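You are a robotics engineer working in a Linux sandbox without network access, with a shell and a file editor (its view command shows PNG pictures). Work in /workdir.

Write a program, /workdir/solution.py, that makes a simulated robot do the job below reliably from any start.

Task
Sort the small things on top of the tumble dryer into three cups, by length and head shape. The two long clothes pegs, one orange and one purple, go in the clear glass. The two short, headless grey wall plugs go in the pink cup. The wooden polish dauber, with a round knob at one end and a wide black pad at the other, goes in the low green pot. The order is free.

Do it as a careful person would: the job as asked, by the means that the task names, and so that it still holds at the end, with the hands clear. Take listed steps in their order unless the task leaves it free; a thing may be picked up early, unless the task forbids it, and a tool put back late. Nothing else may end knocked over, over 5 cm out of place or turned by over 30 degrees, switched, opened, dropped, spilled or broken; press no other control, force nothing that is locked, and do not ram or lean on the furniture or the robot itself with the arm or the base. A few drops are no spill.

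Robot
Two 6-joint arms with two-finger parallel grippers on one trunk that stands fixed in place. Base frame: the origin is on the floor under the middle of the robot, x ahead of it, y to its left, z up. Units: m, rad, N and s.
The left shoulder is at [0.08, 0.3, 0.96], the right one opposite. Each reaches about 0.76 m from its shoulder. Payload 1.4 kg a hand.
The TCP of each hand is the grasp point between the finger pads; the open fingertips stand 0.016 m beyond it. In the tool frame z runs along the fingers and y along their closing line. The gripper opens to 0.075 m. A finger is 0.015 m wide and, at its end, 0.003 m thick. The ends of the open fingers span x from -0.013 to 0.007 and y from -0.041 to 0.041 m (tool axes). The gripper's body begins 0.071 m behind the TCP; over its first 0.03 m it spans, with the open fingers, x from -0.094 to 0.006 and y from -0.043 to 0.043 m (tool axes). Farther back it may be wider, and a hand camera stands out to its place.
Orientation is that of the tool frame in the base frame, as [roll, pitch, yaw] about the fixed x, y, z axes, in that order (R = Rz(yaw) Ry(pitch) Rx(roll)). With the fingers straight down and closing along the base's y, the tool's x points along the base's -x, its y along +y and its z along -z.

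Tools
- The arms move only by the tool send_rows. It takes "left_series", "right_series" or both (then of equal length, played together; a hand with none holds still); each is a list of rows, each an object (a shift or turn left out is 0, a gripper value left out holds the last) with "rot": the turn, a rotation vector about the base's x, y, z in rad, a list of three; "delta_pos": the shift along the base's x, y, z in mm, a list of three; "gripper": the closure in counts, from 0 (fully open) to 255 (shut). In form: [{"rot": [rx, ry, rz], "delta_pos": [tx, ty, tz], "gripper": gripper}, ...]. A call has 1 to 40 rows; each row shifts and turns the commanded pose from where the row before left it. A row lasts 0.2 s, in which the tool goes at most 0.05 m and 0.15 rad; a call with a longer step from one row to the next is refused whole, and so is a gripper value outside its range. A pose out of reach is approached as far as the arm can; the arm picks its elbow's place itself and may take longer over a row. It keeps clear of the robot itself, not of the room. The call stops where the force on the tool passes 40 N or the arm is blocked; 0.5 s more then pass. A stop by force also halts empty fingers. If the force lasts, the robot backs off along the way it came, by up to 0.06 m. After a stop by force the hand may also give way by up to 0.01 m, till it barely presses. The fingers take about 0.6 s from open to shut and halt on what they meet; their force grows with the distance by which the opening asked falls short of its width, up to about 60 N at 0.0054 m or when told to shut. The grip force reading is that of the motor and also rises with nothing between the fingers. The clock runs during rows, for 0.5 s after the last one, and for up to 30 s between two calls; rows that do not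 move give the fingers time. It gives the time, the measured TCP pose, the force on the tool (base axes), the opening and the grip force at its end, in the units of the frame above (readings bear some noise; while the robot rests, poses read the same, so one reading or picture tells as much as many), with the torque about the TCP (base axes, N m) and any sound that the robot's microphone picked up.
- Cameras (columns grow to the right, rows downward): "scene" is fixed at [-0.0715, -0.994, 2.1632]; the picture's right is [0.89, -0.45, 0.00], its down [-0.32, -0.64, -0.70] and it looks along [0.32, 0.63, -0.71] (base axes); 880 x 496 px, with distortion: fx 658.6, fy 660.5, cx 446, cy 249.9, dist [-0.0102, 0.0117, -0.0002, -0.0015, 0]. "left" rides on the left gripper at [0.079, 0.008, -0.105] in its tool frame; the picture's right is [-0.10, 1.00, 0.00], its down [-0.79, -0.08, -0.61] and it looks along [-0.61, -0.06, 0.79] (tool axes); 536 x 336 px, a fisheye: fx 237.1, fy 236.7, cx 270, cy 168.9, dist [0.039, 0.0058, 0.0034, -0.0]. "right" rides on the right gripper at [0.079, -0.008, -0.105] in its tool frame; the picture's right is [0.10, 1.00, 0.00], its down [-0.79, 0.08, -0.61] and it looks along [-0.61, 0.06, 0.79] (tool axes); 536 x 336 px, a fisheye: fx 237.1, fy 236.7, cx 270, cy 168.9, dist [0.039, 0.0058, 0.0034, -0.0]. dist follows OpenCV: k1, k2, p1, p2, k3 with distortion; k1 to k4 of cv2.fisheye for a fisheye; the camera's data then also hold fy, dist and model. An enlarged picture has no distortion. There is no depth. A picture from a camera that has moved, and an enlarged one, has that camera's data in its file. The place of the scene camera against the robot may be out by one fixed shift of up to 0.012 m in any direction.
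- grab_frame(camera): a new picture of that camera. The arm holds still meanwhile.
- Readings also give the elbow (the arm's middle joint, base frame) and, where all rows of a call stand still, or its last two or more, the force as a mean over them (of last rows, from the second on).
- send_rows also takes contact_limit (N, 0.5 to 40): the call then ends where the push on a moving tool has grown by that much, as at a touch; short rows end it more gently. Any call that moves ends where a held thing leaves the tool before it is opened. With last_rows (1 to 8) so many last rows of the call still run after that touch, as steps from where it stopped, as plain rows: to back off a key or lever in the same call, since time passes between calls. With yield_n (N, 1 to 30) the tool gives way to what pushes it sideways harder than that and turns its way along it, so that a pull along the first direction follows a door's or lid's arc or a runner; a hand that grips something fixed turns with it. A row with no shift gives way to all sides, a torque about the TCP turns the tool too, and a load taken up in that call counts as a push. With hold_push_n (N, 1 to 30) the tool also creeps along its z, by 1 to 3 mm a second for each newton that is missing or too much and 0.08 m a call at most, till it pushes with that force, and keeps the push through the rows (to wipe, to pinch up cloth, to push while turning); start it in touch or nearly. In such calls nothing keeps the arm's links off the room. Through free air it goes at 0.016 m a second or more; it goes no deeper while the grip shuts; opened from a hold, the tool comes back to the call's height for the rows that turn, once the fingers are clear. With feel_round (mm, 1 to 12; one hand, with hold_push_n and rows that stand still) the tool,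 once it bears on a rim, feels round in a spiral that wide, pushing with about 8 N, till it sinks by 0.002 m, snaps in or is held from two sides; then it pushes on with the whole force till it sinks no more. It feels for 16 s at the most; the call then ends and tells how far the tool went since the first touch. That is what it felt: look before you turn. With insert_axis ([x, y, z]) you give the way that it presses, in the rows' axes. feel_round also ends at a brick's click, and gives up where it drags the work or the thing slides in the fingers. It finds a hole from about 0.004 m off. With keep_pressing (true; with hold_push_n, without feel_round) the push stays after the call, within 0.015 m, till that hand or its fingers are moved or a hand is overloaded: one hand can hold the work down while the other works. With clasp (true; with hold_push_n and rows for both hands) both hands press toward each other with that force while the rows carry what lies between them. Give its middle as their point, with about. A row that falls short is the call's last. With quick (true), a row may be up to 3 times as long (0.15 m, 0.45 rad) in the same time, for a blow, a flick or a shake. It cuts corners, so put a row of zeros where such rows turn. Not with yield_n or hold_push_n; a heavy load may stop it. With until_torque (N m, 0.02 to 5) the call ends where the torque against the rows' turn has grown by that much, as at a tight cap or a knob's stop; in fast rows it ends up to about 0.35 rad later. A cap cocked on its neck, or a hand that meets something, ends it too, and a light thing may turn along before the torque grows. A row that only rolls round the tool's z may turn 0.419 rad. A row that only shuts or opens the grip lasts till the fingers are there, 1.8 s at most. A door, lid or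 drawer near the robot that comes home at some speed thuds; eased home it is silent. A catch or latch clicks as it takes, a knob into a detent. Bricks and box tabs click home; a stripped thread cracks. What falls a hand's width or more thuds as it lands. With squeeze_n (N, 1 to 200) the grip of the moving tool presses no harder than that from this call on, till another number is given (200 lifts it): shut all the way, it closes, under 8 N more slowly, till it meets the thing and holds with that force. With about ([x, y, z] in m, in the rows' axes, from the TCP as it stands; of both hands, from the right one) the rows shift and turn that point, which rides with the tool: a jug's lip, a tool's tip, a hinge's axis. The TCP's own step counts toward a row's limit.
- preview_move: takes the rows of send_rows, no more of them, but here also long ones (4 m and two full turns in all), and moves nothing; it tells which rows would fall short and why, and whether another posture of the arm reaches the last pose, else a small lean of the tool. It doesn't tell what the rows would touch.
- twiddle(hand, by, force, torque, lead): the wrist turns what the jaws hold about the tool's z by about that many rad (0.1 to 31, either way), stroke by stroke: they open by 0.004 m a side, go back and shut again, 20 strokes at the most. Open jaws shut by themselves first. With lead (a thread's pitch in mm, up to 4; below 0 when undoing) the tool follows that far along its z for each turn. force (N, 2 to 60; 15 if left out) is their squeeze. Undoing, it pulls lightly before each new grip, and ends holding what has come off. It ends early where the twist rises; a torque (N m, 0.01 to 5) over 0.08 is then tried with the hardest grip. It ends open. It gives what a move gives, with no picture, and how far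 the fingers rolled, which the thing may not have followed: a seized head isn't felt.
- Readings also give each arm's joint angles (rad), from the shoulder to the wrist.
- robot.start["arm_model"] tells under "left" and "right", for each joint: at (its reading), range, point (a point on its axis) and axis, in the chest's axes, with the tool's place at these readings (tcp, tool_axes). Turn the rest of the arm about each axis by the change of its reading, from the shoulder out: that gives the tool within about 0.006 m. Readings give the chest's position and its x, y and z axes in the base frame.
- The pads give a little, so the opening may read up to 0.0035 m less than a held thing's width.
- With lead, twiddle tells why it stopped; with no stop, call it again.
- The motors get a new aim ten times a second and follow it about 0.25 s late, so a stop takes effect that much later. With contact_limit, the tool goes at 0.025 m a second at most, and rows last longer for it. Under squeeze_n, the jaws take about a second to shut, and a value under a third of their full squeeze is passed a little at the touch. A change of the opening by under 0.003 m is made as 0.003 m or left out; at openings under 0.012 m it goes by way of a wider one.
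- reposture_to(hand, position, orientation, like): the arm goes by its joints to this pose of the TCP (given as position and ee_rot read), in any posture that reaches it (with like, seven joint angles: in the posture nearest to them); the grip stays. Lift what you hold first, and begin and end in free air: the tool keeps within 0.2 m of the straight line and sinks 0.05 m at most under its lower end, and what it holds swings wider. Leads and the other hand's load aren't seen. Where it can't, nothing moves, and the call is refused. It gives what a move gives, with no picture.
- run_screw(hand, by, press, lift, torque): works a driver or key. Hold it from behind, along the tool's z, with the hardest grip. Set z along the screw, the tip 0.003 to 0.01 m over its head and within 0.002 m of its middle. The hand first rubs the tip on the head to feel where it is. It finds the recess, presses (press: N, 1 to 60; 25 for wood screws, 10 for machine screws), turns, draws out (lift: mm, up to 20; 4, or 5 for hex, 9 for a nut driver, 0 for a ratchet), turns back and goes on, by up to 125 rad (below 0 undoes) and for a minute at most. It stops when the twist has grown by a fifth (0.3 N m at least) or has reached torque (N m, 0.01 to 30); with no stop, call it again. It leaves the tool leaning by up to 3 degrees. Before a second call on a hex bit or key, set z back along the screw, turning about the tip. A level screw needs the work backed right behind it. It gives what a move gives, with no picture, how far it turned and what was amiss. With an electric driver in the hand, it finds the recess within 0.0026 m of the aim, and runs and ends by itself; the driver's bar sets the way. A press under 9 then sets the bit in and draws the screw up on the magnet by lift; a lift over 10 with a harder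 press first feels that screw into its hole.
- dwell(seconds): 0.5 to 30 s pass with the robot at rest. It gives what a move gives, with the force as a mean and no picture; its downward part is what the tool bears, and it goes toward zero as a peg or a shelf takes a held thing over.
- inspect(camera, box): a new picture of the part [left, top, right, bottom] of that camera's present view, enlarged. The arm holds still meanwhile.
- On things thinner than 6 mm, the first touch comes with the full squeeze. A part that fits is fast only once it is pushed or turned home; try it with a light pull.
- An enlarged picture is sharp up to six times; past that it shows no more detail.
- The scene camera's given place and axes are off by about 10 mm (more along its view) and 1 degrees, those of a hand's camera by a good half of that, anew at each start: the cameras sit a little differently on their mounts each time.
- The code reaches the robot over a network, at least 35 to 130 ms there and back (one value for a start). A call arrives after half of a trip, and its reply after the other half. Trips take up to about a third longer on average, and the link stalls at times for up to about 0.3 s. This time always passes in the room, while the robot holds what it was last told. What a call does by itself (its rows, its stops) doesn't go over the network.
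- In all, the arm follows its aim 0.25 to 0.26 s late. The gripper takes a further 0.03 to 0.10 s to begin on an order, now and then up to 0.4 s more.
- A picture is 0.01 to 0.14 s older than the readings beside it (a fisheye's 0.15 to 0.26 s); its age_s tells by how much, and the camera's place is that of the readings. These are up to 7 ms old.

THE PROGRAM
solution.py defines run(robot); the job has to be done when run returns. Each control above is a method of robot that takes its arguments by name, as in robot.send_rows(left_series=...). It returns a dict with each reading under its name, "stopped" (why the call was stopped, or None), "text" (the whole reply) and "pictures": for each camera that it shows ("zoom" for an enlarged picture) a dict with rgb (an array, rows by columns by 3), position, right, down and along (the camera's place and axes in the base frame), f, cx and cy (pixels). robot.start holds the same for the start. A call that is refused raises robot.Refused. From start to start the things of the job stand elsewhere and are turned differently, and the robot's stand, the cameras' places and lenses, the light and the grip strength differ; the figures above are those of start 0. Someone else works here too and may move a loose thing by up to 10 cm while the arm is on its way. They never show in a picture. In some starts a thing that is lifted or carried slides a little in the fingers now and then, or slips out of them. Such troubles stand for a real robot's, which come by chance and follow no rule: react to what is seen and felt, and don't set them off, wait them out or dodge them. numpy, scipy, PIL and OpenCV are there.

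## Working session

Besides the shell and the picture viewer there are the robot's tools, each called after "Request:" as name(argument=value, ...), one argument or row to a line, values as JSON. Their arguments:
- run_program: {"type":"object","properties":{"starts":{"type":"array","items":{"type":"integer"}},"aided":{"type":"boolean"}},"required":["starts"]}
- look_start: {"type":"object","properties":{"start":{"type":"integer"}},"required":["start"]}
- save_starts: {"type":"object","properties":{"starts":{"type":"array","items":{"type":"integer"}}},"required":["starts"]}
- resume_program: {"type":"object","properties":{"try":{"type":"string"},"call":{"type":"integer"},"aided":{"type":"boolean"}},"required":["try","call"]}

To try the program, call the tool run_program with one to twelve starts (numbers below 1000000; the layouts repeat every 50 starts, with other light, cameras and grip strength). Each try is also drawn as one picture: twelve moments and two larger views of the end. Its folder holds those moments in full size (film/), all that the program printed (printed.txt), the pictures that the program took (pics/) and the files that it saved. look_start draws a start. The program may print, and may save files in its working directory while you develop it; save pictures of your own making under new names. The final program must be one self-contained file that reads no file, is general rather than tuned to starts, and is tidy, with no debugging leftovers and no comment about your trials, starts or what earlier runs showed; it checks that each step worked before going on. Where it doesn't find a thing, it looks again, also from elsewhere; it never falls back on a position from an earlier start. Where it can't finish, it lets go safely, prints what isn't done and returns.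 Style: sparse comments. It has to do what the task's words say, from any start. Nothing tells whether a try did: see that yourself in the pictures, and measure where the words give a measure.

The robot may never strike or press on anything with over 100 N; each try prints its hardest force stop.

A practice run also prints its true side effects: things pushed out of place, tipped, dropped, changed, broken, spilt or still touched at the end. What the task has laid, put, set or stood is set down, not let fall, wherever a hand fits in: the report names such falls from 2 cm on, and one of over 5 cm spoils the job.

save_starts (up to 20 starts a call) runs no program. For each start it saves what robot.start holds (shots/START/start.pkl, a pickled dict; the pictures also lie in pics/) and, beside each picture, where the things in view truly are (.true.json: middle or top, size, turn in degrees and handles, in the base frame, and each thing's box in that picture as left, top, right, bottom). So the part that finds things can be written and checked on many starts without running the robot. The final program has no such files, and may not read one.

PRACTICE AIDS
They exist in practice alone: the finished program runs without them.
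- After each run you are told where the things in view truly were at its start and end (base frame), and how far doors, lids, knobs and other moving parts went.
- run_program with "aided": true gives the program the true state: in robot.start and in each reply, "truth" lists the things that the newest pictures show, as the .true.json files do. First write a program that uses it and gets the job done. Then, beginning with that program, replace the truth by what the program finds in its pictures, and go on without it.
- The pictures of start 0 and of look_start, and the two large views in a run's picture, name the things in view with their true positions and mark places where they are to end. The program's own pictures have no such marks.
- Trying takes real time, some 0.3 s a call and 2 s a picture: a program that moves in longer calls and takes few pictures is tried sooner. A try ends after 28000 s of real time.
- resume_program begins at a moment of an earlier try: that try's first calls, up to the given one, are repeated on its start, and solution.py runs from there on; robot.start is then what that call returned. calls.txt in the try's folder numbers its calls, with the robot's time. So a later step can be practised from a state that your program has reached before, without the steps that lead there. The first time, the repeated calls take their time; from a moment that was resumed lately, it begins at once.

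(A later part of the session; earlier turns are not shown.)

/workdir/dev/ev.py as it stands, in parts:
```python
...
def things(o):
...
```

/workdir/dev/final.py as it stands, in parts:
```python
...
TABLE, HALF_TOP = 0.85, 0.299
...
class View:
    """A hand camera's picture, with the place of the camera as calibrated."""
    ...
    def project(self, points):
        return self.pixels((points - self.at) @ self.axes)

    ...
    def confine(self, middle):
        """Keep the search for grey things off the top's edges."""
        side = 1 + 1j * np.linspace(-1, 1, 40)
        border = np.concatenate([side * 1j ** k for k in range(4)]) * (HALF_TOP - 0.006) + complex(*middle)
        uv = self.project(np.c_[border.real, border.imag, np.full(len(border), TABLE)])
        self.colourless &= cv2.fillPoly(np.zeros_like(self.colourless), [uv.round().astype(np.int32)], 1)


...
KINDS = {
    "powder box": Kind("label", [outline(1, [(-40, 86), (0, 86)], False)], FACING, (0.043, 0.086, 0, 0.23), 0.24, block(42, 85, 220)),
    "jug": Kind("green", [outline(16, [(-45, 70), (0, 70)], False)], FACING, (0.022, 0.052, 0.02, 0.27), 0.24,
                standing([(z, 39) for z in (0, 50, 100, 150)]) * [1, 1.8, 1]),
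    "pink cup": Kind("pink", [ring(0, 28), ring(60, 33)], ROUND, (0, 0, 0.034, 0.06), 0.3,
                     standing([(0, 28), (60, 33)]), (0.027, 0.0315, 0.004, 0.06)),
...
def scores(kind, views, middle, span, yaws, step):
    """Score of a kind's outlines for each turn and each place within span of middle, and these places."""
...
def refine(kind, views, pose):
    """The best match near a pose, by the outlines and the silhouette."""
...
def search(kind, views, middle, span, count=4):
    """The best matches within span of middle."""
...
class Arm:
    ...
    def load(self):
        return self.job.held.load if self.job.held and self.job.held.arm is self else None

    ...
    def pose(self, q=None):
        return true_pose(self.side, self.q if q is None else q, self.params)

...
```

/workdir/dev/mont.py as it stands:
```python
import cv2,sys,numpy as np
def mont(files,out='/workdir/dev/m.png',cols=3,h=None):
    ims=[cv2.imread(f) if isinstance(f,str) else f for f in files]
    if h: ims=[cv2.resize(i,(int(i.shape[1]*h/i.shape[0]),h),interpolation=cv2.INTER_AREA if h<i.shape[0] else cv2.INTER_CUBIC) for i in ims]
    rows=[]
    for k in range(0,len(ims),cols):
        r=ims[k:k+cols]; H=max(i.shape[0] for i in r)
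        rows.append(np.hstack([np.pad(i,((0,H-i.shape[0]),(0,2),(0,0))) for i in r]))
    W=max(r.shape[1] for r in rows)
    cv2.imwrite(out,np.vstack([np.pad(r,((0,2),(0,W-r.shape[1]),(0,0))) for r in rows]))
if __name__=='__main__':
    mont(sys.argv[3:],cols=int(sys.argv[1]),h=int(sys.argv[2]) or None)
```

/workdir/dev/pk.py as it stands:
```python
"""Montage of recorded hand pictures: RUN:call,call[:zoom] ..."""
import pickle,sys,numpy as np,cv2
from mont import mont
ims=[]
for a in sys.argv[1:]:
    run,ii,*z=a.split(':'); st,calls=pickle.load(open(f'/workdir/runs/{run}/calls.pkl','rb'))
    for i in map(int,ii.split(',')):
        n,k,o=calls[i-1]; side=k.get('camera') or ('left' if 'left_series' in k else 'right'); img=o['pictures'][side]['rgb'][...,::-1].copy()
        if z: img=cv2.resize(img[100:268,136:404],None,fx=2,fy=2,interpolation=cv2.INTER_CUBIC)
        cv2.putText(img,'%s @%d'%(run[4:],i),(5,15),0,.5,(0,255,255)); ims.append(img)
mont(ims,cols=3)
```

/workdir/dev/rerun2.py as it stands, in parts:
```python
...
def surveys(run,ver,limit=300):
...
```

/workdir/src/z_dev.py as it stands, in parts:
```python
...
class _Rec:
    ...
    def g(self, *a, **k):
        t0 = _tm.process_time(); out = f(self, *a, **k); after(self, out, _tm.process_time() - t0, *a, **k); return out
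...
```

View /workdir/dev/m.png

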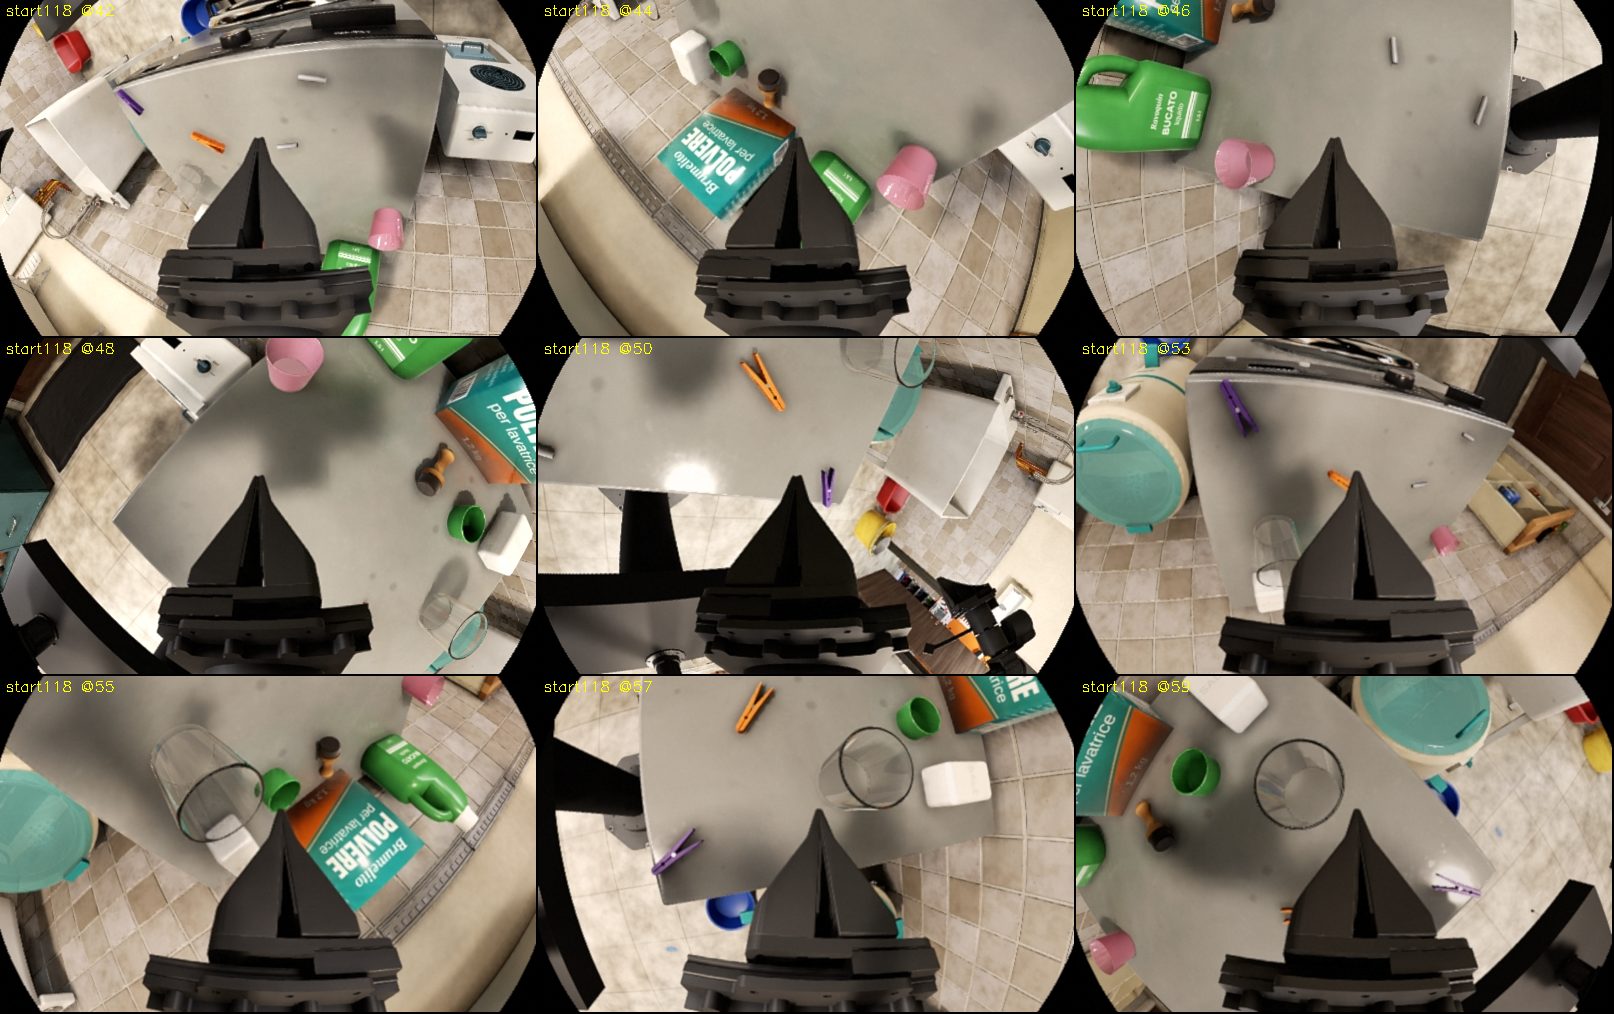

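```bash
cd /workdir/dev; cat rerun2.py; cat sv.py; cat t20.py; cat t22.py; sed -n 1,200p ../src/b_cal.py | sed -n 1,75p
```

```text
import pickle,sys,importlib,numpy as np
from rerun import *
def surveys(run,ver,limit=300):
    M=importlib.import_module(ver); r=Rep(run); r.calls=r.calls[:limit]; j=M.Job(r); out=[]
    g=M.Job.take_stock; pf=M.Job.picture
    def pic(j,arm):
        v=pf(j,arm); v.src=(r.calls[r.i-1][2]['pictures'][arm.side],arm.side,{k:x for k,x in j.reply.items() if k not in('pictures','truth')},r.calls[r.i-1][2].get('truth')); return v
    def ts(j,views,**k):
        g(j,views,**k)
        if out and out[-1]['i']==r.i: out.pop()
        T={}
        for v in views:
            for n,l in things({'truth':v.src[3]}).items():
                for p,t in l:
                    if not any(np.linalg.norm(p/1000-q)<.002 for q in T.get(n,[])): T.setdefault(n,[]).append(p/1000)
        out.append(dict(run=run,i=r.i,middle=j.middle,true=T,views=[(*v.src[:3],j.calibration.params[v.side].copy(),v.at,v.axes) for v in views],
                        found=[(t.name,None if t.pose is None else t.pose.copy(),t.done) for t in [*j.fixtures.values(),*j.items]]))
    M.Job.take_stock=ts; M.Job.picture=pic
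    try: j.work()
    except End: pass
    M.Job.take_stock=g; M.Job.picture=pf
    return out
if __name__=='__main__':
    for run in sys.argv[2:]:
        S=surveys(run,sys.argv[1]); pickle.dump(S,open(f'/workdir/runs/{run}/surveys.pkl','wb')); print(run,[s['i'] for s in S],flush=True)
import pickle,glob,sys,numpy as np,cv2
from final import *
import final as F
def surveys(pat='008'):
    for f in sorted(glob.glob(f'/workdir/runs/{pat}_*/surveys.pkl')):
        for s in pickle.load(open(f,'rb')):
            V=[]
            for pic,side,rep,params,at,axes in s['views']:
                v=View(pic,side,rep,params); v.at,v.axes=at,axes; V.append(v)
            s['V']=V; yield s
def ortho(views,z=0.004,res=.001,corner=(.33,-.32),size=(.55,.64)):
    g=grid(corner[0]+np.arange(0,size[0],res),corner[1]+np.arange(0,size[1],res),[TABLE+z]); n=len(np.arange(0,size[0],res)); g=g.reshape(n,-1,3)
    tot=0;W=0
    for v in views:
        uv=v.project(g).astype(np.float32); w=cv2.remap(v.free,uv,None,cv2.INTER_NEAREST)*((v.at[2]-TABLE)/np.linalg.norm(g-v.at,axis=-1)**3)**2
        tot=tot+w[...,None]*cv2.remap(v.rgb[...,::-1],uv,None,cv2.INTER_LINEAR); W=W+w
    return (tot/(W[...,None]+1e-9)).astype(np.uint8)[::-1,::-1].copy()
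"""Scores of true and false matches in recorded surveys."""
from sv import *
from rerun import NM
np.set_printoptions(precision=1,suppress=True)
NM=dict(NM,salt='salt block'); R={}
JUG={'1':(794,200),'10':(855,241),'15':(862,200),'21':(805,149),'22':(864,150),'30':(911,200),'31':(855,295),'4':(901,250),'5':(805,150),'8':(805,279)}
names=sys.argv[2].split(',') if len(sys.argv)>2 else list(KINDS)
for s in surveys(sys.argv[1]):
    cups=[c for n in('dose cup','travel pot','tooth glass') for c in s['true'].get(n,[])]; tag='%s@%d'%(s['run'][9:],s['i'])
    salt=s['true'].get('salt block',[np.zeros(3)])[0]; s['true']['jug']=[salt+[.07,.39,0]]; s['true']['powder box']=[salt+[.09,.18,0]]
    for name in names:
        k=KINDS[name]; base=name.replace('fallen ',''); true=s['true'].get(NM.get(base,base),[]) if name==base else []
        if k.grips: true=[p for p in true if not any(np.linalg.norm(p[:2]-c[:2])<.035 for c in cups)]
        before=list(KINDS)[:list(KINDS).index(base)]
        others=[Thing(n,KINDS[n],np.r_[s['true'][n][0][:2],0] if n in('jug','powder box') else p) for n,p,d in s['found'] if p is not None and n in before]
        r=R.setdefault(name,dict(T=[],F=[])); got={}; tol=50 if k.yaws==FACING else 12
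        for m in search(k,s['V'],s['middle'],HALF_TOP):
            if clearance(np.r_[m.pose[:2],TABLE][None],others)>.008 and np.abs(m.pose[:2]-s['middle']).max()<HALF_TOP:
                E=[(m.pose[:2]-p[:2]-(.0045*np.array([-np.sin(m.pose[2]),np.cos(m.pose[2])]) if 'peg' in name else 0))*1000 for p in true]; e=[np.linalg.norm(x) for x in E]+[999]; i=int(np.argmin(e))
                if e[i]<tol:
                    if m.score>got.get(i,(0,))[0]: got[i]=(m.score,tag,E[i])
                elif e[i]>2*tol: r['F'].append((m.score,tag+'(%d,%d)'%tuple(m.pose[:2]*1000)))
        r['T']+=[got.get(i,(0,tag,np.zeros(2))) for i in range(len(true))]
for n,r in R.items():
    E=np.array([x[2] for x in r['T']])
    print(n,KINDS[n].least,'true',' '.join('%.2f:%s'%x[:2] for x in sorted(r['T'],key=lambda x:x[0])[:4]),*(('med %.2f'%np.median([x[0] for x in r['T']]),E.mean(0),E.std(0),np.abs(E).max(0)) if r['T'] else ()),'\n      false',' '.join('%.2f:%s'%x for x in sorted(r['F'])[::-1][:4]))
"""First survey of recorded runs replayed with a version: errors of the found places."""
import sys,glob,numpy as np
from rerun2 import surveys,NM
np.set_printoptions(precision=1,suppress=True,linewidth=200)
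R={}
for f in sorted(glob.glob(f'/workdir/runs/{sys.argv[2]}_*')):
    run=f.split('/')[-1]; s=surveys(run,sys.argv[1],27)[-1]
    for n,p,d in s['found']:
        if n in NM:
            if p is None: print(run,n,'not found'); continue
            E=[(p[:2]-t[:2]-(.0045*np.array([-np.sin(p[2]),np.cos(p[2])]) if 'peg' in n else 0))*1000 for t in s['true'].get(NM[n],[])]
            if E: R.setdefault(n,[]).append(min(E,key=np.linalg.norm))
        elif p is None: print(run,n,'not found')
for n,E in R.items(): E=np.array(E); print(sys.argv[1],n,len(E),E.mean(0),E.std(0),np.abs(E).max(0))


# ---------------------------------------------------------------- pictures and calibration

# Per arm: six joint offsets, six sags, the camera's shift and turn on its mount, the shift of the whole arm.
ARM_SPREAD = np.r_[np.radians([0.6, 0.5, 0.6, 2.5, 2.5, 2.0, 0.01, 0.5, 0.5, 1.5, 1.5, 0.01]),
                   [0.005] * 3, np.radians([0.4] * 3), 0.003, 0.003, 0.006]
VIEW_SPREAD = np.r_[[0.0005] * 3, np.radians([0.1] * 3)]
# Middle hue and least saturation.
HUES = {"purple": (268, 0.28), "pink": (335, 0.16), "warm": (28, 0.28), "green": (118, 0.26), "teal": (176, 0.35)}


def joint_error(q, params):
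    """True joint angles less the read ones."""
    yaw, a, b, c, s, roll = np.moveaxis(q, -1, 0)
    tilt = np.pi - a - b - c
    hand = 0.2 * np.sin(tilt)
    fore = hand + FORE * np.sin(a + b - KINK)
    across = 0.05 * np.tanh(8 * s * np.cos(tilt)) + 0.1 * s * np.cos(tilt)
    load = np.stack([0 * yaw, fore + UPPER * np.sin(a), fore, hand, across, 0 * yaw], -1)
    return params[..., :6] + params[..., 6:12] * load


def arm_shift(side, params):
    """Joint errors turn the hand, but in the middle of the work space they hardly shift it."""
    return params[..., 18:] + forward(side, HOME)[0] - forward(side, HOME + joint_error(HOME, params))[0]


def true_pose(side, q, params):
    p, R = forward(side, q + joint_error(q, params))
    return p + arm_shift(side, params), R


class View:
    """A hand camera's picture, with the place of the camera as calibrated."""

    def __init__(self, picture, side, reply, params, load=None):
        self.side, self.rgb, self.lens = side, np.ascontiguousarray(picture["rgb"]), picture["dist"]
        self.focal, self.middle = np.array([picture["f"], picture["fy"]]), np.array([picture["cx"], picture["cy"]])
        p, R = pose_of(reply, side)
        self.q, self.width, self.load = inverse(side, p, R), reply[side + "_width"], load
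        u, _, v = np.linalg.svd(np.array([picture["right"], picture["down"], picture["along"]]).T)
        self.mount = R.T @ (picture["position"] - p), R.T @ u @ v
        self.own = np.zeros(6)
        self.place(params)
        self.develop(params)

    def in_tool(self, params):
        return self.mount[0] + params[..., 12:15], spin(params[..., 15:18]) @ self.mount[1]

    def camera(self, params):
        (p, R), (at, axes) = true_pose(self.side, self.q, params), self.in_tool(params)
        return p + np.einsum("...ij,...j->...i", R, at) + self.own[:3], spin(self.own[3:]) @ R @ axes

    def place(self, params):
        self.at, self.axes = self.camera(params)

    def bend(self, t):
        return 1 + t * t * np.polyval(self.lens[::-1], t * t)

    def pixels(self, d):
        r = np.hypot(d[..., :1], d[..., 1:2]) + 1e-12
        t = np.minimum(np.arctan2(r, d[..., 2:]), 1.5)
        return d[..., :2] / r * t * self.bend(t) * self.focal + self.middle

    def project(self, points):
        return self.pixels((points - self.at) @ self.axes)

    def project_tool(self, points, params):
        at, axes = self.in_tool(params)
        return self.pixels(np.einsum("...i,...ij->...j", points - at, axes))

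    def rays(self, uv):
        xy = (uv - self.middle) / self.focal
        t = r = np.hypot(xy[:, :1], xy[:, 1:]) + 1e-12
```

```bash
cd /workdir/dev; sed -n 75,125p ../src/b_cal.py; cat rerun.py | head -40
```

```text
        t = r = np.hypot(xy[:, :1], xy[:, 1:]) + 1e-12
        for _ in range(10):
            t = r / self.bend(t)
        return np.c_[xy / r * np.sin(t), np.cos(t)]

    def hull(self, uv):
        return cv2.fillConvexPoly(np.zeros(self.rgb.shape[:2], np.uint8), cv2.convexHull(uv.round().astype(np.int32)), 1)

    def develop(self, params):
        """Mask the hand and the lens's dark corners; make masks of hue, against the top's grey, and log brightness."""
        v, u = np.indices(self.rgb.shape[:2])
        free = (np.hypot(u - self.middle[0], v - self.middle[1]) < 0.49 * u.shape[1]).astype(np.uint8)
        for piece in hand_pieces(self.width) + ([] if self.load is None else [self.load]):
            free &= 1 - self.hull(self.project_tool(piece, params))
        self.free = cv2.erode(free, cv2.getStructuringElement(cv2.MORPH_ELLIPSE, (9, 9)))
        uv = self.project(grid(np.arange(0.42, 0.8, 0.01), np.arange(-0.24, 0.25, 0.01), [TABLE]))
        u, v = uv[((uv >= 0) & (uv < free.shape[::-1])).all(1)].astype(int).T
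        grey = self.rgb[v, u][self.free[v, u] > 0] + 1.0
        grey = grey[grey.min(1) > 0.6 * grey.max(1)]
        cast = np.median(grey / grey.mean(1, keepdims=True), 0) if len(grey) > 20 else np.array([1.06, 1.01, 0.93])
        hue, saturation, value = cv2.split(cv2.cvtColor((self.rgb / cast).astype(np.float32), cv2.COLOR_RGB2HSV))
        saturation *= value / (value + 12)
        self.cues = {name: np.clip((28 - np.abs((hue - middle + 180) % 360 - 180)) / 8, 0, 1)
                     * np.clip((saturation - least) / 0.16 + 0.5, 0, 1) for name, (middle, least) in HUES.items()}
        self.colourless = cv2.erode((sum(self.cues.values()) < 0.5).astype(np.uint8), np.ones((7, 7)))
        self.cues["label"] = self.cues["teal"] + self.cues["warm"]
        self.cues["grey"] = self.cues["plain"] = self.cues["dark line"] = np.log(self.rgb.mean(2, dtype=np.float32) + 10)

    def confine(self, middle):
        """Keep the search for grey things off the top's edges."""
        side = 1 + 1j * np.linspace(-1, 1, 40)
        border = np.concatenate([side * 1j ** k for k in range(4)]) * (HALF_TOP - 0.006) + complex(*middle)
        uv = self.project(np.c_[border.real, border.imag, np.full(len(border), TABLE)])
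        self.colourless &= cv2.fillPoly(np.zeros_like(self.colourless), [uv.round().astype(np.int32)], 1)


def miss_of(at_a, a, at_b, b, kind, level):
    """The angle by which two lines of sight miss each other: anywhere (kind 0), or along x or y (1, 2) at a level."""
    na, nb = np.cross(at_b - at_a, a), np.cross(at_b - at_a, b)
    skew = np.sum(na * b, 1) / np.sqrt(np.sum(na * na + nb * nb, 1) + 1e-12)
    fa, fb = (np.minimum(d[:, 2:], -0.05) for d in (a, b))
    ra, rb = (level - at_a[:, 2:]) / fa, (level - at_b[:, 2:]) / fb
    gap = (at_a + ra * a - at_b - rb * b) / np.hypot(ra / fa, rb / fb)
    return np.choose(kind, [skew, gap[:, 0], gap[:, 1]])


class Calibration:
    """Finds the arms' joint errors and camera mounts from what their pictures have in common."""

    def __init__(self):
        self.params = {side: np.zeros(len(ARM_SPREAD)) for side in SIGN}
"""Replay a recorded run through the program version that made it; keeps each approach picture with what was believed and true."""
import pickle,sys,importlib,numpy as np,copy
from ev import things
NM={'plug':'grey wall plug','orange peg':'orange clothes peg','purple peg':'purple clothes peg','dauber':'polish dauber','pink cup':'dose cup','green pot':'travel pot','glass':'tooth glass'}
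class End(BaseException): pass
class Rep:
    class Refused(Exception): pass
    def __init__(s,run): s.start,s.calls=pickle.load(open(f'/workdir/runs/{run}/calls.pkl','rb')); s.i=0
    def __getattr__(s,n):
        def f(**k):
            if s.i>=len(s.calls) or s.calls[s.i][0]!=n: raise End()
            s.i+=1; return s.calls[s.i-1][2]
        return f
def rerun(run,ver,limit=260):
    M=importlib.import_module(ver); r=Rep(run); r.calls=r.calls[:limit]; j=M.Job(r); out=[]; f=M.Job.still_there; first={}
    def st(j,thing,view):
        arm=[a for a in j.arms if a.side==view.side][0]; T=things(r.calls[r.i-1][2]); p,R=arm.pose()
        d=dict(run=run,i=r.i,name=thing.name,pose=thing.pose.copy(),params=arm.params.copy(),p=p,R=R,q=arm.q,side=arm.side,at=view.at,axes=view.axes,true=[x[0]/1000 for x in T.get(NM[thing.name],[])],held=None,load=arm.load,
               truth=r.calls[r.i-1][2].get('truth'),stock=first.get(id(thing)),pic=r.calls[r.i-1][2]['pictures'][view.side],reply={k:v for k,v in j.reply.items() if k not in('pictures','truth')})
        if j.held: d.update(held=j.held.thing.name,held_true=[x[0]/1000 for x in T.get(NM[j.held.thing.name],[])],held_at=p+R@(j.held.load.min(0)+j.held.load.max(0))/2,grip=j.held.grip)
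        out.append(d); return f(j,thing,view)
    g=M.Job.take_stock
    def ts(j,views,**k):
        g(j,views,**k)
        for t in [*j.fixtures.values(),*j.items]:
            if t.pose is not None: first[id(t)]=t.pose.copy()
    M.Job.still_there=st; M.Job.take_stock=ts
    try: j.work()
    except End: pass
    M.Job.still_there=f; M.Job.take_stock=g
    return out
if __name__=='__main__':
    for run in sys.argv[2:]: pickle.dump(rerun(run,sys.argv[1]),open(f'/workdir/runs/{run}/looks.pkl','wb'))
```

```bash
cd /workdir/dev; export OMP_NUM_THREADS=1 OPENBLAS_NUM_THREADS=1; cp ../runs/012_start118/solution.py v012d.py
cat > rr12.py <<'E'
import sys,pickle
from rerun2 import surveys
for run in sys.argv[3:]:
    S=surveys(run,sys.argv[1],int(sys.argv[2])); pickle.dump(S,open(f'/workdir/runs/{run}/surveys.pkl','wb')); print(run,[s['i'] for s in S],flush=True)
E
time (python rr12.py v012d 130 012_start118 012_start130 012_start110 012_start2 012_start55 & python rr12.py v012d 290 012_start131 012_start83 012_start9; wait)
```

```text
Looking again: test drop of the dauber
Looking again: stopped in row 8 (right hand): the held thing left the tool; the commanded pose is now the measured one
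012_start118 [26, 61, 83, 120]
Looking again: the dauber is not seen in its place
Looking again: test drop of the plug
Looking again: test drop of the plug
Looking again: test drop of the dauber
012_start131 [26, 52, 93, 132, 167, 202, 238, 260, 282]
Looking again: test drop of the dauber
Looking again: test drop of the orange peg
Looking again: the purple peg is not seen in its place
012_start130 [26, 62, 84, 121]
Looking again: test drop of the dauber
Looking again: test drop of the orange peg
Looking again: test drop of the purple peg
012_start110 [26, 63, 99]
Looking again: test drop of the dauber
Looking again: test drop of the orange peg
Looking again: test drop of the purple peg
Looking again: test drop of the plug
Looking again: test drop of the plug
Looking again: the purple peg is not seen in its place
012_start83 [26, 61, 96, 131, 166, 201, 240]
Looking again: test drop of the dauber
Looking again: test drop of the orange peg
Looking again: test drop of the purple peg
012_start2 [26, 61, 96]
Looking again: test drop of the dauber
Looking again: test drop of the orange peg
012_start55 [26, 61, 96, 118]
Looking again: test drop of the dauber
Looking again: test drop of the orange peg
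Looking again: the purple peg is not seen in its place
Looking again: test drop of the plug
Looking again: test drop of the plug
Looking again: the dauber is not seen in its place
012_start9 [26, 48, 83, 118, 147, 182, 217, 239, 261, 290]
real	3m47.862s
user	6m54.552s
sys	0m6.453s
```

```bash
cd /workdir/dev; export OMP_NUM_THREADS=1 OPENBLAS_NUM_THREADS=1; cat > t30.py <<'E'
from sv import *
np.set_printoptions(precision=1,suppress=True,linewidth=200)
for s in surveys(sys.argv[1]):
    T=s['true'].get('polish dauber',[])
    if T and T[0][2]<.888:
        for v in s['V']: v.confine(s['middle'])
        k=KINDS['fallen dauber']; print(s['run'],s['i'],T[0]*1000,'|',' '.join('%s %.2f'%((m.pose*[1000,1000,57.3]).round(),m.score) for m in search(k,s['V'],s['middle'],HALF_TOP)))
        best=max((refine(k,s['V'],np.r_[T[0][:2],y]) for y in np.arange(0,6.28,.35)),key=lambda m:m.score)
        sc,pl=scores(k,s['V'],best.pose,0.005,np.array([best.pose[2]]),1)
        print('      at truth',(best.pose*[1000,1000,57.3]).round(),'%.2f outline %.2f'%(best.score,sc.max()))
E
python t30.py 012
```

```text
012_start110 63 [754.  15. 884.] | [450.  16. 329.] 0.34 [463.   8. 139.] 0.35 [818.  89. 263.] 0.24 [445.  20. 326.] 0.26
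      at truth [758.  14. 329.] 0.21 outline 0.17
012_start110 99 [754.  15. 884.] | [555.  95. 239.] 0.29 [547.  82.  66.] 0.30 [820.  89. 261.] 0.24 [761.  24.   2.] 0.25
      at truth [760.  24. 352.] 0.22 outline 0.13
012_start118 61 [741.  16. 866.] | [490. -74.  56.] 0.31 [499. -61. 239.] 0.32 [743.  16.  -5.] 0.32 [486. -80.  54.] 0.27
      at truth [743.  16.  -5.] 0.32 outline 0.31
012_start118 83 [741.  16. 866.] | [487. -77.  58.] 0.38 [497. -61. 236.] 0.36 [483. -83.  58.] 0.33 [733.  13.   7.] 0.30
      at truth [733.  12.   9.] 0.30 outline 0.26
012_start118 120 [741.  16. 866.] | [430. -84.  83.] 0.35 [432. -68. 268.] 0.31 [742.  17. 360.] 0.31 [430. -92.  83.] 0.29
      at truth [742.  17.   0.] 0.31 outline 0.28
012_start130 62 [815.  37. 866.] | [489. -61. 107.] 0.36 [803.  42.  19.] 0.31 [484. -46. 280.] 0.33 [490. -68. 107.] 0.29
      at truth [806.  36.  42.] 0.30 outline 0.26
012_start130 84 [815.  37. 866.] | [477. -51. 295.] 0.40 [482. -65. 105.] 0.40 [487. -74. 112.] 0.30 [806.  36.  32.] 0.26
      at truth [805.  35.  29.] 0.25 outline 0.23
012_start130 121 [815.  37. 866.] | [ 625. -122.  175.] 0.27 [ 614. -121.    5.] 0.25 [802.  44.  24.] 0.26 [857.  51. 180.] 0.26
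      at truth [805.  36.  47.] 0.27 outline 0.23
012_start131 238 [808. 115. 866.] | [473. -79. 300.] 0.31 [480. -94. 110.] 0.31 [471. -74. 299.] 0.25 [796. 108.  78.] 0.25
      at truth [802. 121. 250.] 0.26 outline 0.20
012_start131 260 [808. 115. 866.] | [472. -82. 304.] 0.32 [481. -95. 124.] 0.32 [472. -77. 297.] 0.26 [799. 120. 258.] 0.26
      at truth [801. 118. 245.] 0.26 outline 0.19
012_start131 282 [808. 115. 866.] | [471. -80. 300.] 0.34 [470. -77. 300.] 0.29 [479. -94. 115.] 0.33 [800. 119. 253.] 0.30
      at truth [801. 119. 250.] 0.28 outline 0.22
012_start2 61 [ 680. -115.  866.] | [ 682. -117.  326.] 0.45 [ 398. -219.  168.] 0.31 [ 385. -215.  336.] 0.28 [ 828. -150.  180.] 0.24
      at truth [ 682. -117.  328.] 0.43 outline 0.39
012_start2 96 [ 680. -115.  866.] | [ 681. -117.  326.] 0.46 [ 510. -193.  175.] 0.36 [ 494. -193.  353.] 0.34 [ 517. -193.  175.] 0.26
      at truth [ 680. -117.  328.] 0.45 outline 0.41
012_start55 61 [629.  -6. 866.] | [628.  -3.  41.] 0.42 [ 411. -151.  173.] 0.30 [ 394. -150.    5.] 0.29 [624. -17.  58.] 0.22
      at truth [628.  -3.  40.] 0.42 outline 0.39
012_start55 96 [629.  -6. 866.] | [628.  -4.  41.] 0.41 [ 445. -140.  329.] 0.32 [ 456. -146.  149.] 0.28 [621. -12.  52.] 0.26
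      at truth [628.  -4.  40.] 0.42 outline 0.38
012_start55 118 [629.  -6. 866.] | [623.  -4.  32.] 0.40 [ 457. -147.  153.] 0.31 [ 444. -140.  336.] 0.32 [ 462. -150.  153.] 0.28
      at truth [623.  -4.  32.] 0.40 outline 0.34
012_start83 61 [585.  99. 866.] | [584.  99. 105.] 0.51 [512. -15. 160.] 0.39 [501. -10. 331.] 0.34 [581. 109. 280.] 0.32
      at truth [584.  99. 105.] 0.51 outline 0.44
012_start83 96 [639. 130. 866.] | [636. 131. 134.] 0.55 [470.  87. 289.] 0.34 [476.  73. 117.] 0.34 [629. 137. 314.] 0.36
      at truth [636. 131. 134.] 0.55 outline 0.48
012_start83 131 [639. 130. 866.] | [637. 130. 134.] 0.54 [471.  86. 289.] 0.33 [477.  74. 121.] 0.32 [629. 136. 314.] 0.36
      at truth [637. 130. 134.] 0.54 outline 0.48
012_start83 166 [639. 130. 866.] | [637. 131. 134.] 0.54 [471.  86. 289.] 0.33 [476.  74. 119.] 0.33 [630. 137. 314.] 0.36
      at truth [636. 131. 134.] 0.54 outline 0.47
012_start83 201 [639. 130. 866.] | [637. 131. 134.] 0.55 [471.  87. 285.] 0.33 [476.  74. 119.] 0.33 [629. 137. 314.] 0.36
      at truth [636. 131. 134.] 0.55 outline 0.48
012_start83 240 [430. 233. 866.] | [430. 233. 122.] 0.50 [470.  87. 288.] 0.33 [475.  74. 115.] 0.33 [425. 240. 295.] 0.35
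      at truth [430. 233. 123.] 0.51 outline 0.48
012_start9 83 [439. 142. 866.] | [439. 142.  88.] 0.54 [351.  29.  78.] 0.28 [440. 156. 270.] 0.36 [435. 200. 280.] 0.21
      at truth [439. 142.  89.] 0.55 outline 0.50
012_start9 118 [439. 142. 866.] | [439. 141.  90.] 0.55 [505. -94. 214.] 0.28 [440. 156. 270.] 0.37 [ 493. -102.   41.] 0.26
      at truth [439. 141.  89.] 0.56 outline 0.52
012_start9 147 [439. 142. 866.] | [440. 141.  90.] 0.56 [504. -94. 214.] 0.29 [441. 155. 270.] 0.38 [ 491. -102.   32.] 0.26
      at truth [439. 141.  89.] 0.56 outline 0.53
012_start9 182 [439. 142. 866.] | [440. 141.  90.] 0.54 [ 491. -101.   32.] 0.27 [505. -94. 207.] 0.27 [441. 156. 270.] 0.36
      at truth [440. 141.  89.] 0.54 outline 0.51
012_start9 217 [471. 144. 866.] | [472. 143. 104.] 0.49 [504. -94. 214.] 0.29 [ 492. -102.   34.] 0.26 [469. 158. 287.] 0.34
      at truth [471. 144. 100.] 0.51 outline 0.46
012_start9 239 [471. 144. 866.] | [472. 144. 102.] 0.57 [ 507. -101.  209.] 0.34 [ 494. -108.   32.] 0.34 [469. 159. 280.] 0.35
      at truth [471. 144. 100.] 0.57 outline 0.54
012_start9 261 [471. 144. 866.] | [472. 145. 100.] 0.58 [ 507. -103.  205.] 0.31 [470. 155. 280.] 0.39 [ 493. -109.   32.] 0.32
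      at truth [472. 144. 100.] 0.58 outline 0.58
012_start9 290 [471. 144. 866.] | [473. 144. 104.] 0.50 [505. -94. 214.] 0.28 [469. 158. 287.] 0.34 [ 493. -102.   36.] 0.27
      at truth [472. 144. 100.] 0.52 outline 0.46
```

```bash
cd /workdir/runs; grep -H "left the tool\|slipped\|missed" */printed.txt | cut -c1-200; ls -d 0{08,11,12}_* | wc -l; grep -c PLAN 0{06,07,08,09,10,11,12}_*/log.txt | awk -F: '{s+=$2} END {print s}'
```

```text
008_start15/printed.txt:Looking again: the fingers missed the plug
008_start22/printed.txt:Looking again: the fingers missed the plug
008_start31/printed.txt:Looking again: the fingers missed the dauber
008_start4/printed.txt:Looking again: the fingers missed the plug
008_start4/printed.txt:Looking again: the fingers missed the plug
011_start51/printed.txt:Looking again: the fingers missed the plug
011_start81/printed.txt:Looking again: stopped in row 6 (right hand): the held thing left the tool; the commanded pose is now the measured one
012_start118/printed.txt:Looking again: stopped in row 8 (right hand): the held thing left the tool; the commanded pose is now the measured one
28
278grep: 006_*/log.txt: No such file or directory
```

```bash
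cd /workdir/runs; grep -B14 "left the tool" 012_start118/log.txt | cut -c1-200; cat ../dev/ev.py; cat ../dev/sl2.py
```

```text
   grip @38 0.04 0.0396 0.1
TROUBLE test drop of the dauber
   inside dauber 0.43
STOCK @61 powder box [866 -12   5] | jug [843 203 -12] | pink cup [676 265   0] | green pot [727 -87   0] | glass [ 595 -174    0] | salt [ 780 -189    2] | dauber None | orange peg [495 -69 236] | pu
   inside dauber 0.75
STOCK @83 powder box [866 -12   5] | jug [843 203 -12] | pink cup [676 265   0] | green pot [727 -87   0] | glass [ 595 -174    0] | salt [ 780 -189    2] | dauber None* | orange peg [495 -69 236] | p
PLAN @83 orange peg right tilt 17 0.018 open 0.044 cost 0.4 None
   grip @85 0.044 0.0438 0.1
   see @86 orange peg score 0.71 share 0.99 shift [0. 0.] elbow 0.77
   see @88 orange peg score 0.71 share 0.99 shift [1.7 1.8] elbow 1.20
   line @91 [484.7 -85.1 883.2] err [-0.8 -0.7 -3.7] [-0.2  0.1 -0. ] F [1.9, 0.2, 0.4] w 0.0438
   line @92 [484.7 -85.1 863.2] err [0.7 0.3 5.9] [ 0.1 -0.4 -0.1] F [0.3, -0.6, 2.4] w 0.0438
   grip @93 0 0.0125 18.0
   line @94 [484.7 -85.1 897.2] err [ 0.3 -0.1 -2.5] [-0.3  0.2  0.1] F [-0.1, 0.0, -2.7] w 0.0125
TROUBLE stopped in row 8 (right hand): the held thing left the tool; the commanded pose is now the measured one
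"""True movements of things between calls, with the hand's place."""
import pickle,sys,numpy as np
np.set_printoptions(precision=0,suppress=True)
KEYS=('grey wall plug','orange clothes peg','purple clothes peg','polish dauber','dose cup','travel pot','tooth glass','salt block')
def things(o):
    T={}
    for t in o.get('truth') or []:
        n={'pink dosing cup':'dose cup','green travel pot':'travel pot'}.get(t['name'],t['name'])
        if n in KEYS:
            p=np.array(t.get('centre',t.get('top')))*1000
            if n in ('dose cup','travel pot','tooth glass'): p[2]=0
            if not any(np.linalg.norm(p-q)<1.5 for q,_ in T.get(n,[])): T.setdefault(n,[]).append((p,t.get('tilt',0)))
    return T
if __name__=='__main__':
  st,calls=pickle.load(open(f'/workdir/runs/{sys.argv[1]}/calls.pkl','rb'))
  a,b=int(sys.argv[2]),int(sys.argv[3])
  for i,(n,k,o) in enumerate(calls):
    if a<=i+1<=b:
        T=things(o); s=''
        if n=='send_rows':
            side='left' if 'left_series' in k else 'right'; s='%s%2d %s F%s w%.1f %s'%(side[0],len(k[side+'_series']),np.array(o[side+'_position'])*1000,np.array(o[side+'_force']),o[side+'_width']*1000,(o['stopped'] or '')[:40])
        print(i+1,s or 'pic',*[(w,*['%s t%d'%x for x in T[m]]) for w in sys.argv[4:] for m in T if w in m])
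import pickle,sys,numpy as np
from final import *
from ev import things
np.set_printoptions(precision=0,suppress=True)
st,calls=pickle.load(open(f'/workdir/runs/{sys.argv[1]}/calls.pkl','rb')); side=sys.argv[2]
for i,(n,k,o) in enumerate(calls):
    if int(sys.argv[3])<=i+1<=int(sys.argv[4]) and n=='send_rows' and side+'_series' in k:
        p,R=pose_of(o,side); l=[(R.T@(x[0]-p*1000),x[1]) for m,L in things(o).items() if sys.argv[5] in m for x in L]
        print(i+1,len(k[side+'_series']),'q',np.degrees(inverse(side,p,R))[1:4],'in hand %s t%d'%min(l,key=lambda x:np.linalg.norm(x[0])) if l else None,'F',np.array(o[side+'_force']),'w%.1f'%(1000*o[side+'_width']))
```

```bash
cd /workdir/dev; python sl2.py 012_start118 right 91 100 orange; python ev.py 012_start118 92 102 orange; python - <<'E'
import pickle,numpy as np
np.set_printoptions(precision=1,suppress=True,linewidth=200)
st,calls=pickle.load(open('/workdir/runs/012_start118/calls.pkl','rb'))
for i in range(93,99):
    n,k,o=calls[i]
    if n=='send_rows':
        s=[x for x in k if x.endswith('series')][0]
        print(i+1,o['clock'],[(np.round(r.get('delta_pos',[0,0,0]),0).tolist(),round(float(np.linalg.norm(r.get('rot',[0,0,0]))),2)) for r in k[s]][:14], o['text'][:300] if o['stopped'] else '')
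E
```

```text
91 2 q [41. 71. 50.] in hand [-6.  2. 28.] t0 F [2. 0. 0.] w43.8
92 5 q [41. 73. 48.] in hand [-7.  3. 18.] t0 F [ 0. -1.  2.] w43.8
93 1 q [41. 73. 48.] in hand [-8.  3. 17.] t0 F [-4. -2.  2.] w12.5
94 7 q [41. 68. 54.] in hand [-8.  4. 19.] t1 F [-0.  0. -3.] w12.5
95 6 q [42. 46. 74.] in hand [-9.  4. 19.] t2 F [ 2.  2. -0.] w12.5
96 9 q [31. 61. 81.] in hand [-10.   8.  18.] t1 F [4. 2. 1.] w12.5
97 8 q [31. 84. 59.] in hand [-12.  -3.  48.] t180 F [-1.  0.  1.] w0.0
98 6 q [30. 65. 78.] in hand [ 13.  -1. 131.] t180 F [-5. -2. -3.] w0.0
99 19 q [-3. 92. 69.] in hand [241. 417. 113.] t180 F [ 2. -1.  1.] w0.0
92 r 5 [486. -79. 870.] F[ 0. -1.  2.] w43.8  ('orange', '[491. -67. 855.] t0')
93 r 1 [482. -77. 869.] F[-4. -2.  2.] w12.5  ('orange', '[487. -64. 856.] t0')
94 r 7 [486. -80. 895.] F[-0.  0. -3.] w12.5  ('orange', '[490. -66. 880.] t1')
95 r 6 [486. -80. 986.] F[ 2.  2. -0.] w12.5  ('orange', '[491. -66. 971.] t2')
96 r 9 [ 433. -107.  993.] F[4. 2. 1.] w12.5  ('orange', '[423. -94. 979.] t1')
97 r 8 [ 435. -104.  897.] F[-1.  0.  1.] w0.0 stopped in row 8 (right hand): the held  ('orange', '[434. -77. 855.] t180')
98 r 6 [ 433. -106.  983.] F[-5. -2. -3.] w0.0  ('orange', '[434. -77. 855.] t180')
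99 r19 [ 282. -505. 1051.] F[ 2. -1.  1.] w0.0  ('orange', '[434. -77. 855.] t180')
100 l11 [ 353.  163. 1037.] F[-7.  2. -6.] w0.4  ('orange', '[434. -77. 855.] t180')
101 pic ('orange', '[434. -77. 855.] t180')
102 l 7 [ 552.  164. 1009.] F[-10.  -0.  -4.] w0.4  ('orange', '[434. -77. 855.] t180')
94 194.5 [([2.0, 1.0, 8.0], 0.01), ([1.0, 0.0, 8.0], 0.01), ([1.0, -0.0, 8.0], 0.01), ([0.0, -0.0, 8.0], 0.0), ([0.0, -1.0, 8.0], 0.0), ([0.0, -1.0, 8.0], 0.0), ([0, 0, 0], 0.0)] 
95 196.6 [([-1.0, -0.0, 18.0], 0.0), ([-1.0, -0.0, 18.0], 0.01), ([-1.0, -0.0, 17.0], 0.01), ([-0.0, -0.0, 18.0], 0.01), ([-1.0, -0.0, 17.0], 0.04), ([0, 0, 0], 0.0)] 
96 198.9 [([-11.0, -5.0, 3.0], 0.09), ([-6.0, -5.0, -0.0], 0.1), ([-6.0, -4.0, -0.0], 0.1), ([-6.0, -3.0, 0.0], 0.1), ([-6.0, -3.0, 0.0], 0.1), ([-6.0, -3.0, 0.0], 0.1), ([-7.0, -2.0, 0.0], 0.1), ([-7.0, -2.0, 0.0], 0.1), ([0, 0, 0], 0.0)] 
97 201.4 [([3.0, 3.0, -11.0], 0.02), ([0.0, -0.0, -16.0], 0.0), ([0.0, -0.0, -16.0], 0.0), ([0.0, -0.0, -16.0], 0.0), ([-0.0, -0.0, -16.0], 0.01), ([-0.0, -0.0, -16.0], 0.01), ([-0.0, -0.0, -16.0], 0.0), ([0, 0, 0], 0.0)] clock: 201.4
left_position: [0.2808, 0.5071, 1.0495]
left_ee_rot: [3.14, 0.389, -2.391]
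left_force: [-0.1, -0.1, 1.0]
left_ft_torque: [0.03, 0.04, 0.02]
left_width: 0.0004
left_grasp_force: 0.2
left_joint angles: [-0.752, -0.044, 0.0, 1.595, 1.201, 1.573, -0.002]
left_elbow: [0.066, 0.306, 1.2239]
r
98 203.2 [([1.0, 1.0, 17.0], 0.01), ([-1.0, -0.0, 17.0], 0.0), ([-1.0, -0.0, 17.0], 0.0), ([-1.0, -0.0, 17.0], 0.0), ([-0.0, -0.0, 16.0], 0.02), ([0, 0, 0], 0.0)] 
99 207.6 [([5.0, -29.0, 11.0], 0.13), ([5.0, -30.0, 5.0], 0.14), ([2.0, -30.0, 5.0], 0.14), ([-1.0, -29.0, 5.0], 0.14), ([-3.0, -28.0, 5.0], 0.14), ([-5.0, -27.0, 4.0], 0.14), ([-7.0, -26.0, 4.0], 0.14), ([-8.0, -25.0, 4.0], 0.14), ([-10.0, -24.0, 4.0], 0.14), ([-11.0, -22.0, 3.0], 0.14), ([-12.0, -21.0, 3.0], 0.14), ([-14.0, -20.0, 3.0], 0.14), ([-14.0, -18.0, 3.0], 0.14), ([-15.0, -17.0, 2.0], 0.14)] 
```

```bash
cd /workdir/dev; python - <<'E'
import pickle,numpy as np,cv2
from ev import things
from mont import mont
from final import *
ims=[]
for run in ('012_start118','012_start131','012_start110'):
    st,calls=pickle.load(open(f'/workdir/runs/{run}/calls.pkl','rb'))
    G=[(i,k,o) for i,(n,k,o) in enumerate(calls) if n=='grab_frame'][-10:]
    c=[]
    for i,k,o in G:
        T=things(o)
        if 'tooth glass' in T and 'purple clothes peg' in T:
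            v=View(o['pictures'][k['camera']],k['camera'],calls[i-1][2],np.zeros(21)); g=T['tooth glass'][0][0]/1000; g[2]=.9
            uv=v.project(g); d=np.linalg.norm(g-v.at)
            if (uv>50).all() and (uv<[486,286]).all(): c.append((d,uv,v,T))
    c.sort(key=lambda x:x[0])
    for d,uv,v,T in c[:2]:
        ims.append(cv2.resize(cv2.getRectSubPix(v.rgb[...,::-1].copy(),(140,140),tuple(map(float,uv))),None,fx=2,fy=2,interpolation=cv2.INTER_CUBIC))
    print(run,{n:T[n] for n in T if 'peg' in n or 'glass' in n})
mont(ims,cols=6)
E
```

```text
012_start118 {'orange clothes peg': [(array([ 596., -175.,  880.]), 90)], 'tooth glass': [(array([ 595., -175.,    0.]), 0)], 'purple clothes peg': [(array([ 594., -174.,  909.]), 90)]}
012_start131 {'orange clothes peg': [(array([ 647., -150.,  884.]), 90)], 'tooth glass': [(array([ 643., -154.,    0.]), 0)], 'purple clothes peg': [(array([ 642., -152.,  911.]), 90)]}
012_start110 {'orange clothes peg': [(array([664., -39., 893.]), 87)], 'tooth glass': [(array([663., -40.,   0.]), 0)], 'purple clothes peg': [(array([664., -40., 911.]), 93)]}
```

View /workdir/dev/m.png

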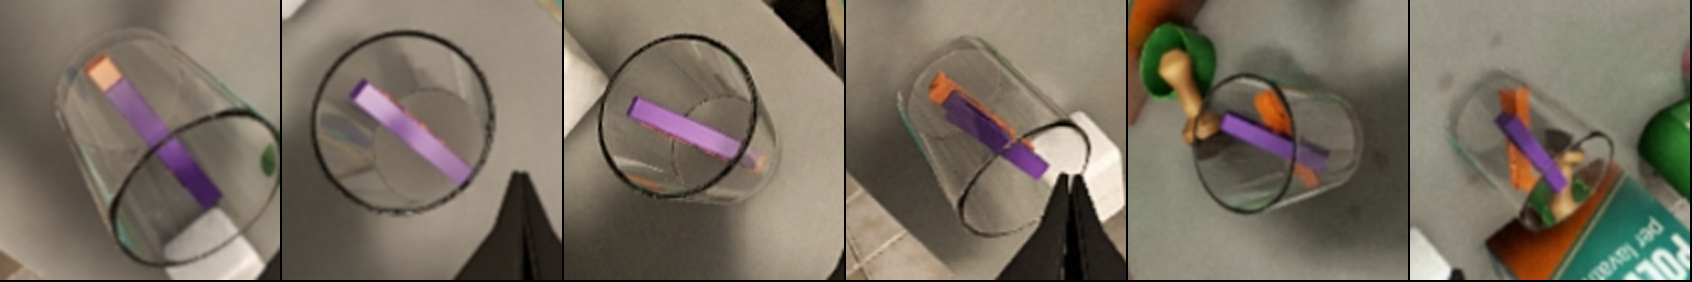

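```bash
cd /workdir/runs; for r in 55 83 110 130 9; do echo == $r; grep -v '   line\|   grip\|inside' 012_start$r/log.txt | grep -B2 -A1 'not seen' | cut -c1-330 | sed 's/powder box.*salt \[[^]]*\]//'; done
```

```text
== 55
   see @340 dauber score 0.00 share 0.09 shift [0. 0.] elbow 0.79
   see @342 dauber score 0.15 share 0.99 shift [1.8 1.7] elbow 0.82
TROUBLE the dauber is not seen in its place
STOCK @366  | dauber None | orange peg [ 452 -143  333] | purple peg [424  -8 141] | plug [446 120 173] | plug [432 176  76]
== 83
   see @265 purple peg score 0.56 share 0.59 shift [0. 0.] elbow 1.03
   see @267 purple peg score 0.32 share 0.99 shift [-3.5  5.3] elbow 1.06
TROUBLE the purple peg is not seen in its place
STOCK @292  | dauber [430 233 122] | orange peg None* | purple peg [ 522 -223  119] | plug [642 203 124] | plug [563 119 120]
--
   see @368 glass score 0.21 share 0.00 shift [3.5 3.5] elbow 2.10
   see @370 glass score 0.28 share 0.99 shift [3.5 1.8] elbow 2.21
TROUBLE the glass is not seen in its place
STOCK @401  | dauber None* | orange peg None* | purple peg [ 425 -218   51] | plug None* | plug None*
== 110
   see @235 purple peg score 0.51 share 0.53 shift [-1.8  1.8] elbow 0.81
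   see @237 purple peg score 0.34 share 0.99 shift [3.5 3.5] elbow 0.88
TROUBLE the purple peg is not seen in its place
STOCK @262  | dauber None* | orange peg None* | purple peg [ 604 -137  341] | plug [570 168 173] | plug [614 185  34]
--
   see @319 glass score 0.36 share 0.38 shift [-3.5  3.5] elbow 1.23
   see @321 glass score 0.08 share 0.99 shift [0.  1.8] elbow 1.36
TROUBLE the glass is not seen in its place
STOCK @352  | dauber None* | orange peg None* | purple peg [ 480 -221  324] | plug None* | plug None*
== 130
   see @124 purple peg score 0.69 share 0.78 shift [-3.5  0. ] elbow 0.80
   see @126 purple peg score -0.00 share 0.99 shift [0. 0.] elbow 0.85
TROUBLE the purple peg is not seen in its place
STOCK @150  | dauber None* | orange peg [ 624 -119   -5] | purple peg [ 591 -216    2] | plug [505  74 158] | plug [672 180 166]
--
   see @233 glass score 0.19 share 0.21 shift [ 0.  -1.8] elbow 1.19
   see @235 glass score 0.21 share 0.99 shift [1.8 0. ] elbow 1.35
TROUBLE the glass is not seen in its place
STOCK @265  | dauber None* | orange peg [ 476 -145   19] | purple peg [ 590 -216    2] | plug [614  80 159] | plug [689 171 166]
== 9
   see @121 purple peg score 0.67 share 0.99 shift [ 0.  -1.8] elbow 1.35
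   see @123 purple peg score 0.00 share 0.99 shift [0. 0.] elbow 1.70
TROUBLE the purple peg is not seen in its place
STOCK @147  | dauber [440 141  90] | orange peg [ 502 -103   27] | purple peg [ 425 -247   -2] | plug [388 246  75] | plug [397 160 173]
--
   see @265 dauber score 0.45 share 0.99 shift [0. 0.] elbow 1.01
   see @267 dauber score 0.23 share 0.85 shift [-1.7  1.8] elbow 1.25
TROUBLE the dauber is not seen in its place
STOCK @290  | dauber [473 144 104] | orange peg [ 501 -103   27] | purple peg [ 425 -247   -2] | plug [404 258  34] | plug None
```

```bash
cd /workdir/dev; export OMP_NUM_THREADS=1 OPENBLAS_NUM_THREADS=1; python pk.py 012_start83:267,370 012_start110:237,321 012_start130:235 012_start55:342; for a in "83 368 372" "110 319 323" "130 233 237"; do set -- $a; python ev.py 012_start$1 $2 $3 glass | head -5;done
```

```text
368 pic ('glass', '[ 519. -113.    0.] t0')
369 r 5 [ 514. -108. 1022.] F[-0.  0.  3.] w10.5  ('glass', '[ 519. -113.    0.] t0')
370 pic ('glass', '[ 519. -113.    0.] t0')
371 r 4 [ 514. -107. 1064.] F[ 5.  2. -1.] w10.5  ('glass', '[ 519. -113.    0.] t0')
372 r11 [ 432. -202.  992.] F[-3.  0. -2.] w10.5  ('glass', '[ 519. -113.    0.] t0')
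319 pic ('glass', '[659. -41.   0.] t0')
320 r 5 [668. -40. 999.] F[-2.  1.  1.] w10.1  ('glass', '[659. -41.   0.] t0')
321 pic ('glass', '[659. -41.   0.] t0')
322 r 5 [ 668.  -39. 1047.] F[ 1. -0. -2.] w10.1  ('glass', '[659. -41.   0.] t0')
323 r14 [ 487. -230.  980.] F[5. 2. 1.] w10.1  ('glass', '[659. -41.   0.] t0')
233 pic ('glass', '[ 711. -214.    0.] t0')
234 r 6 [ 714. -213.  998.] F[ 1. -0.  1.] w11.1  ('glass', '[ 711. -214.    0.] t0')
235 pic ('glass', '[ 711. -214.    0.] t0')
236 r 5 [ 713. -213. 1046.] F[-1. -2. -2.] w11.1  ('glass', '[ 711. -214.    0.] t0')
237 r11 [ 488. -141.  990.] F[ 4.  1. -0.] w11.1  ('glass', '[ 711. -214.    0.] t0')
```

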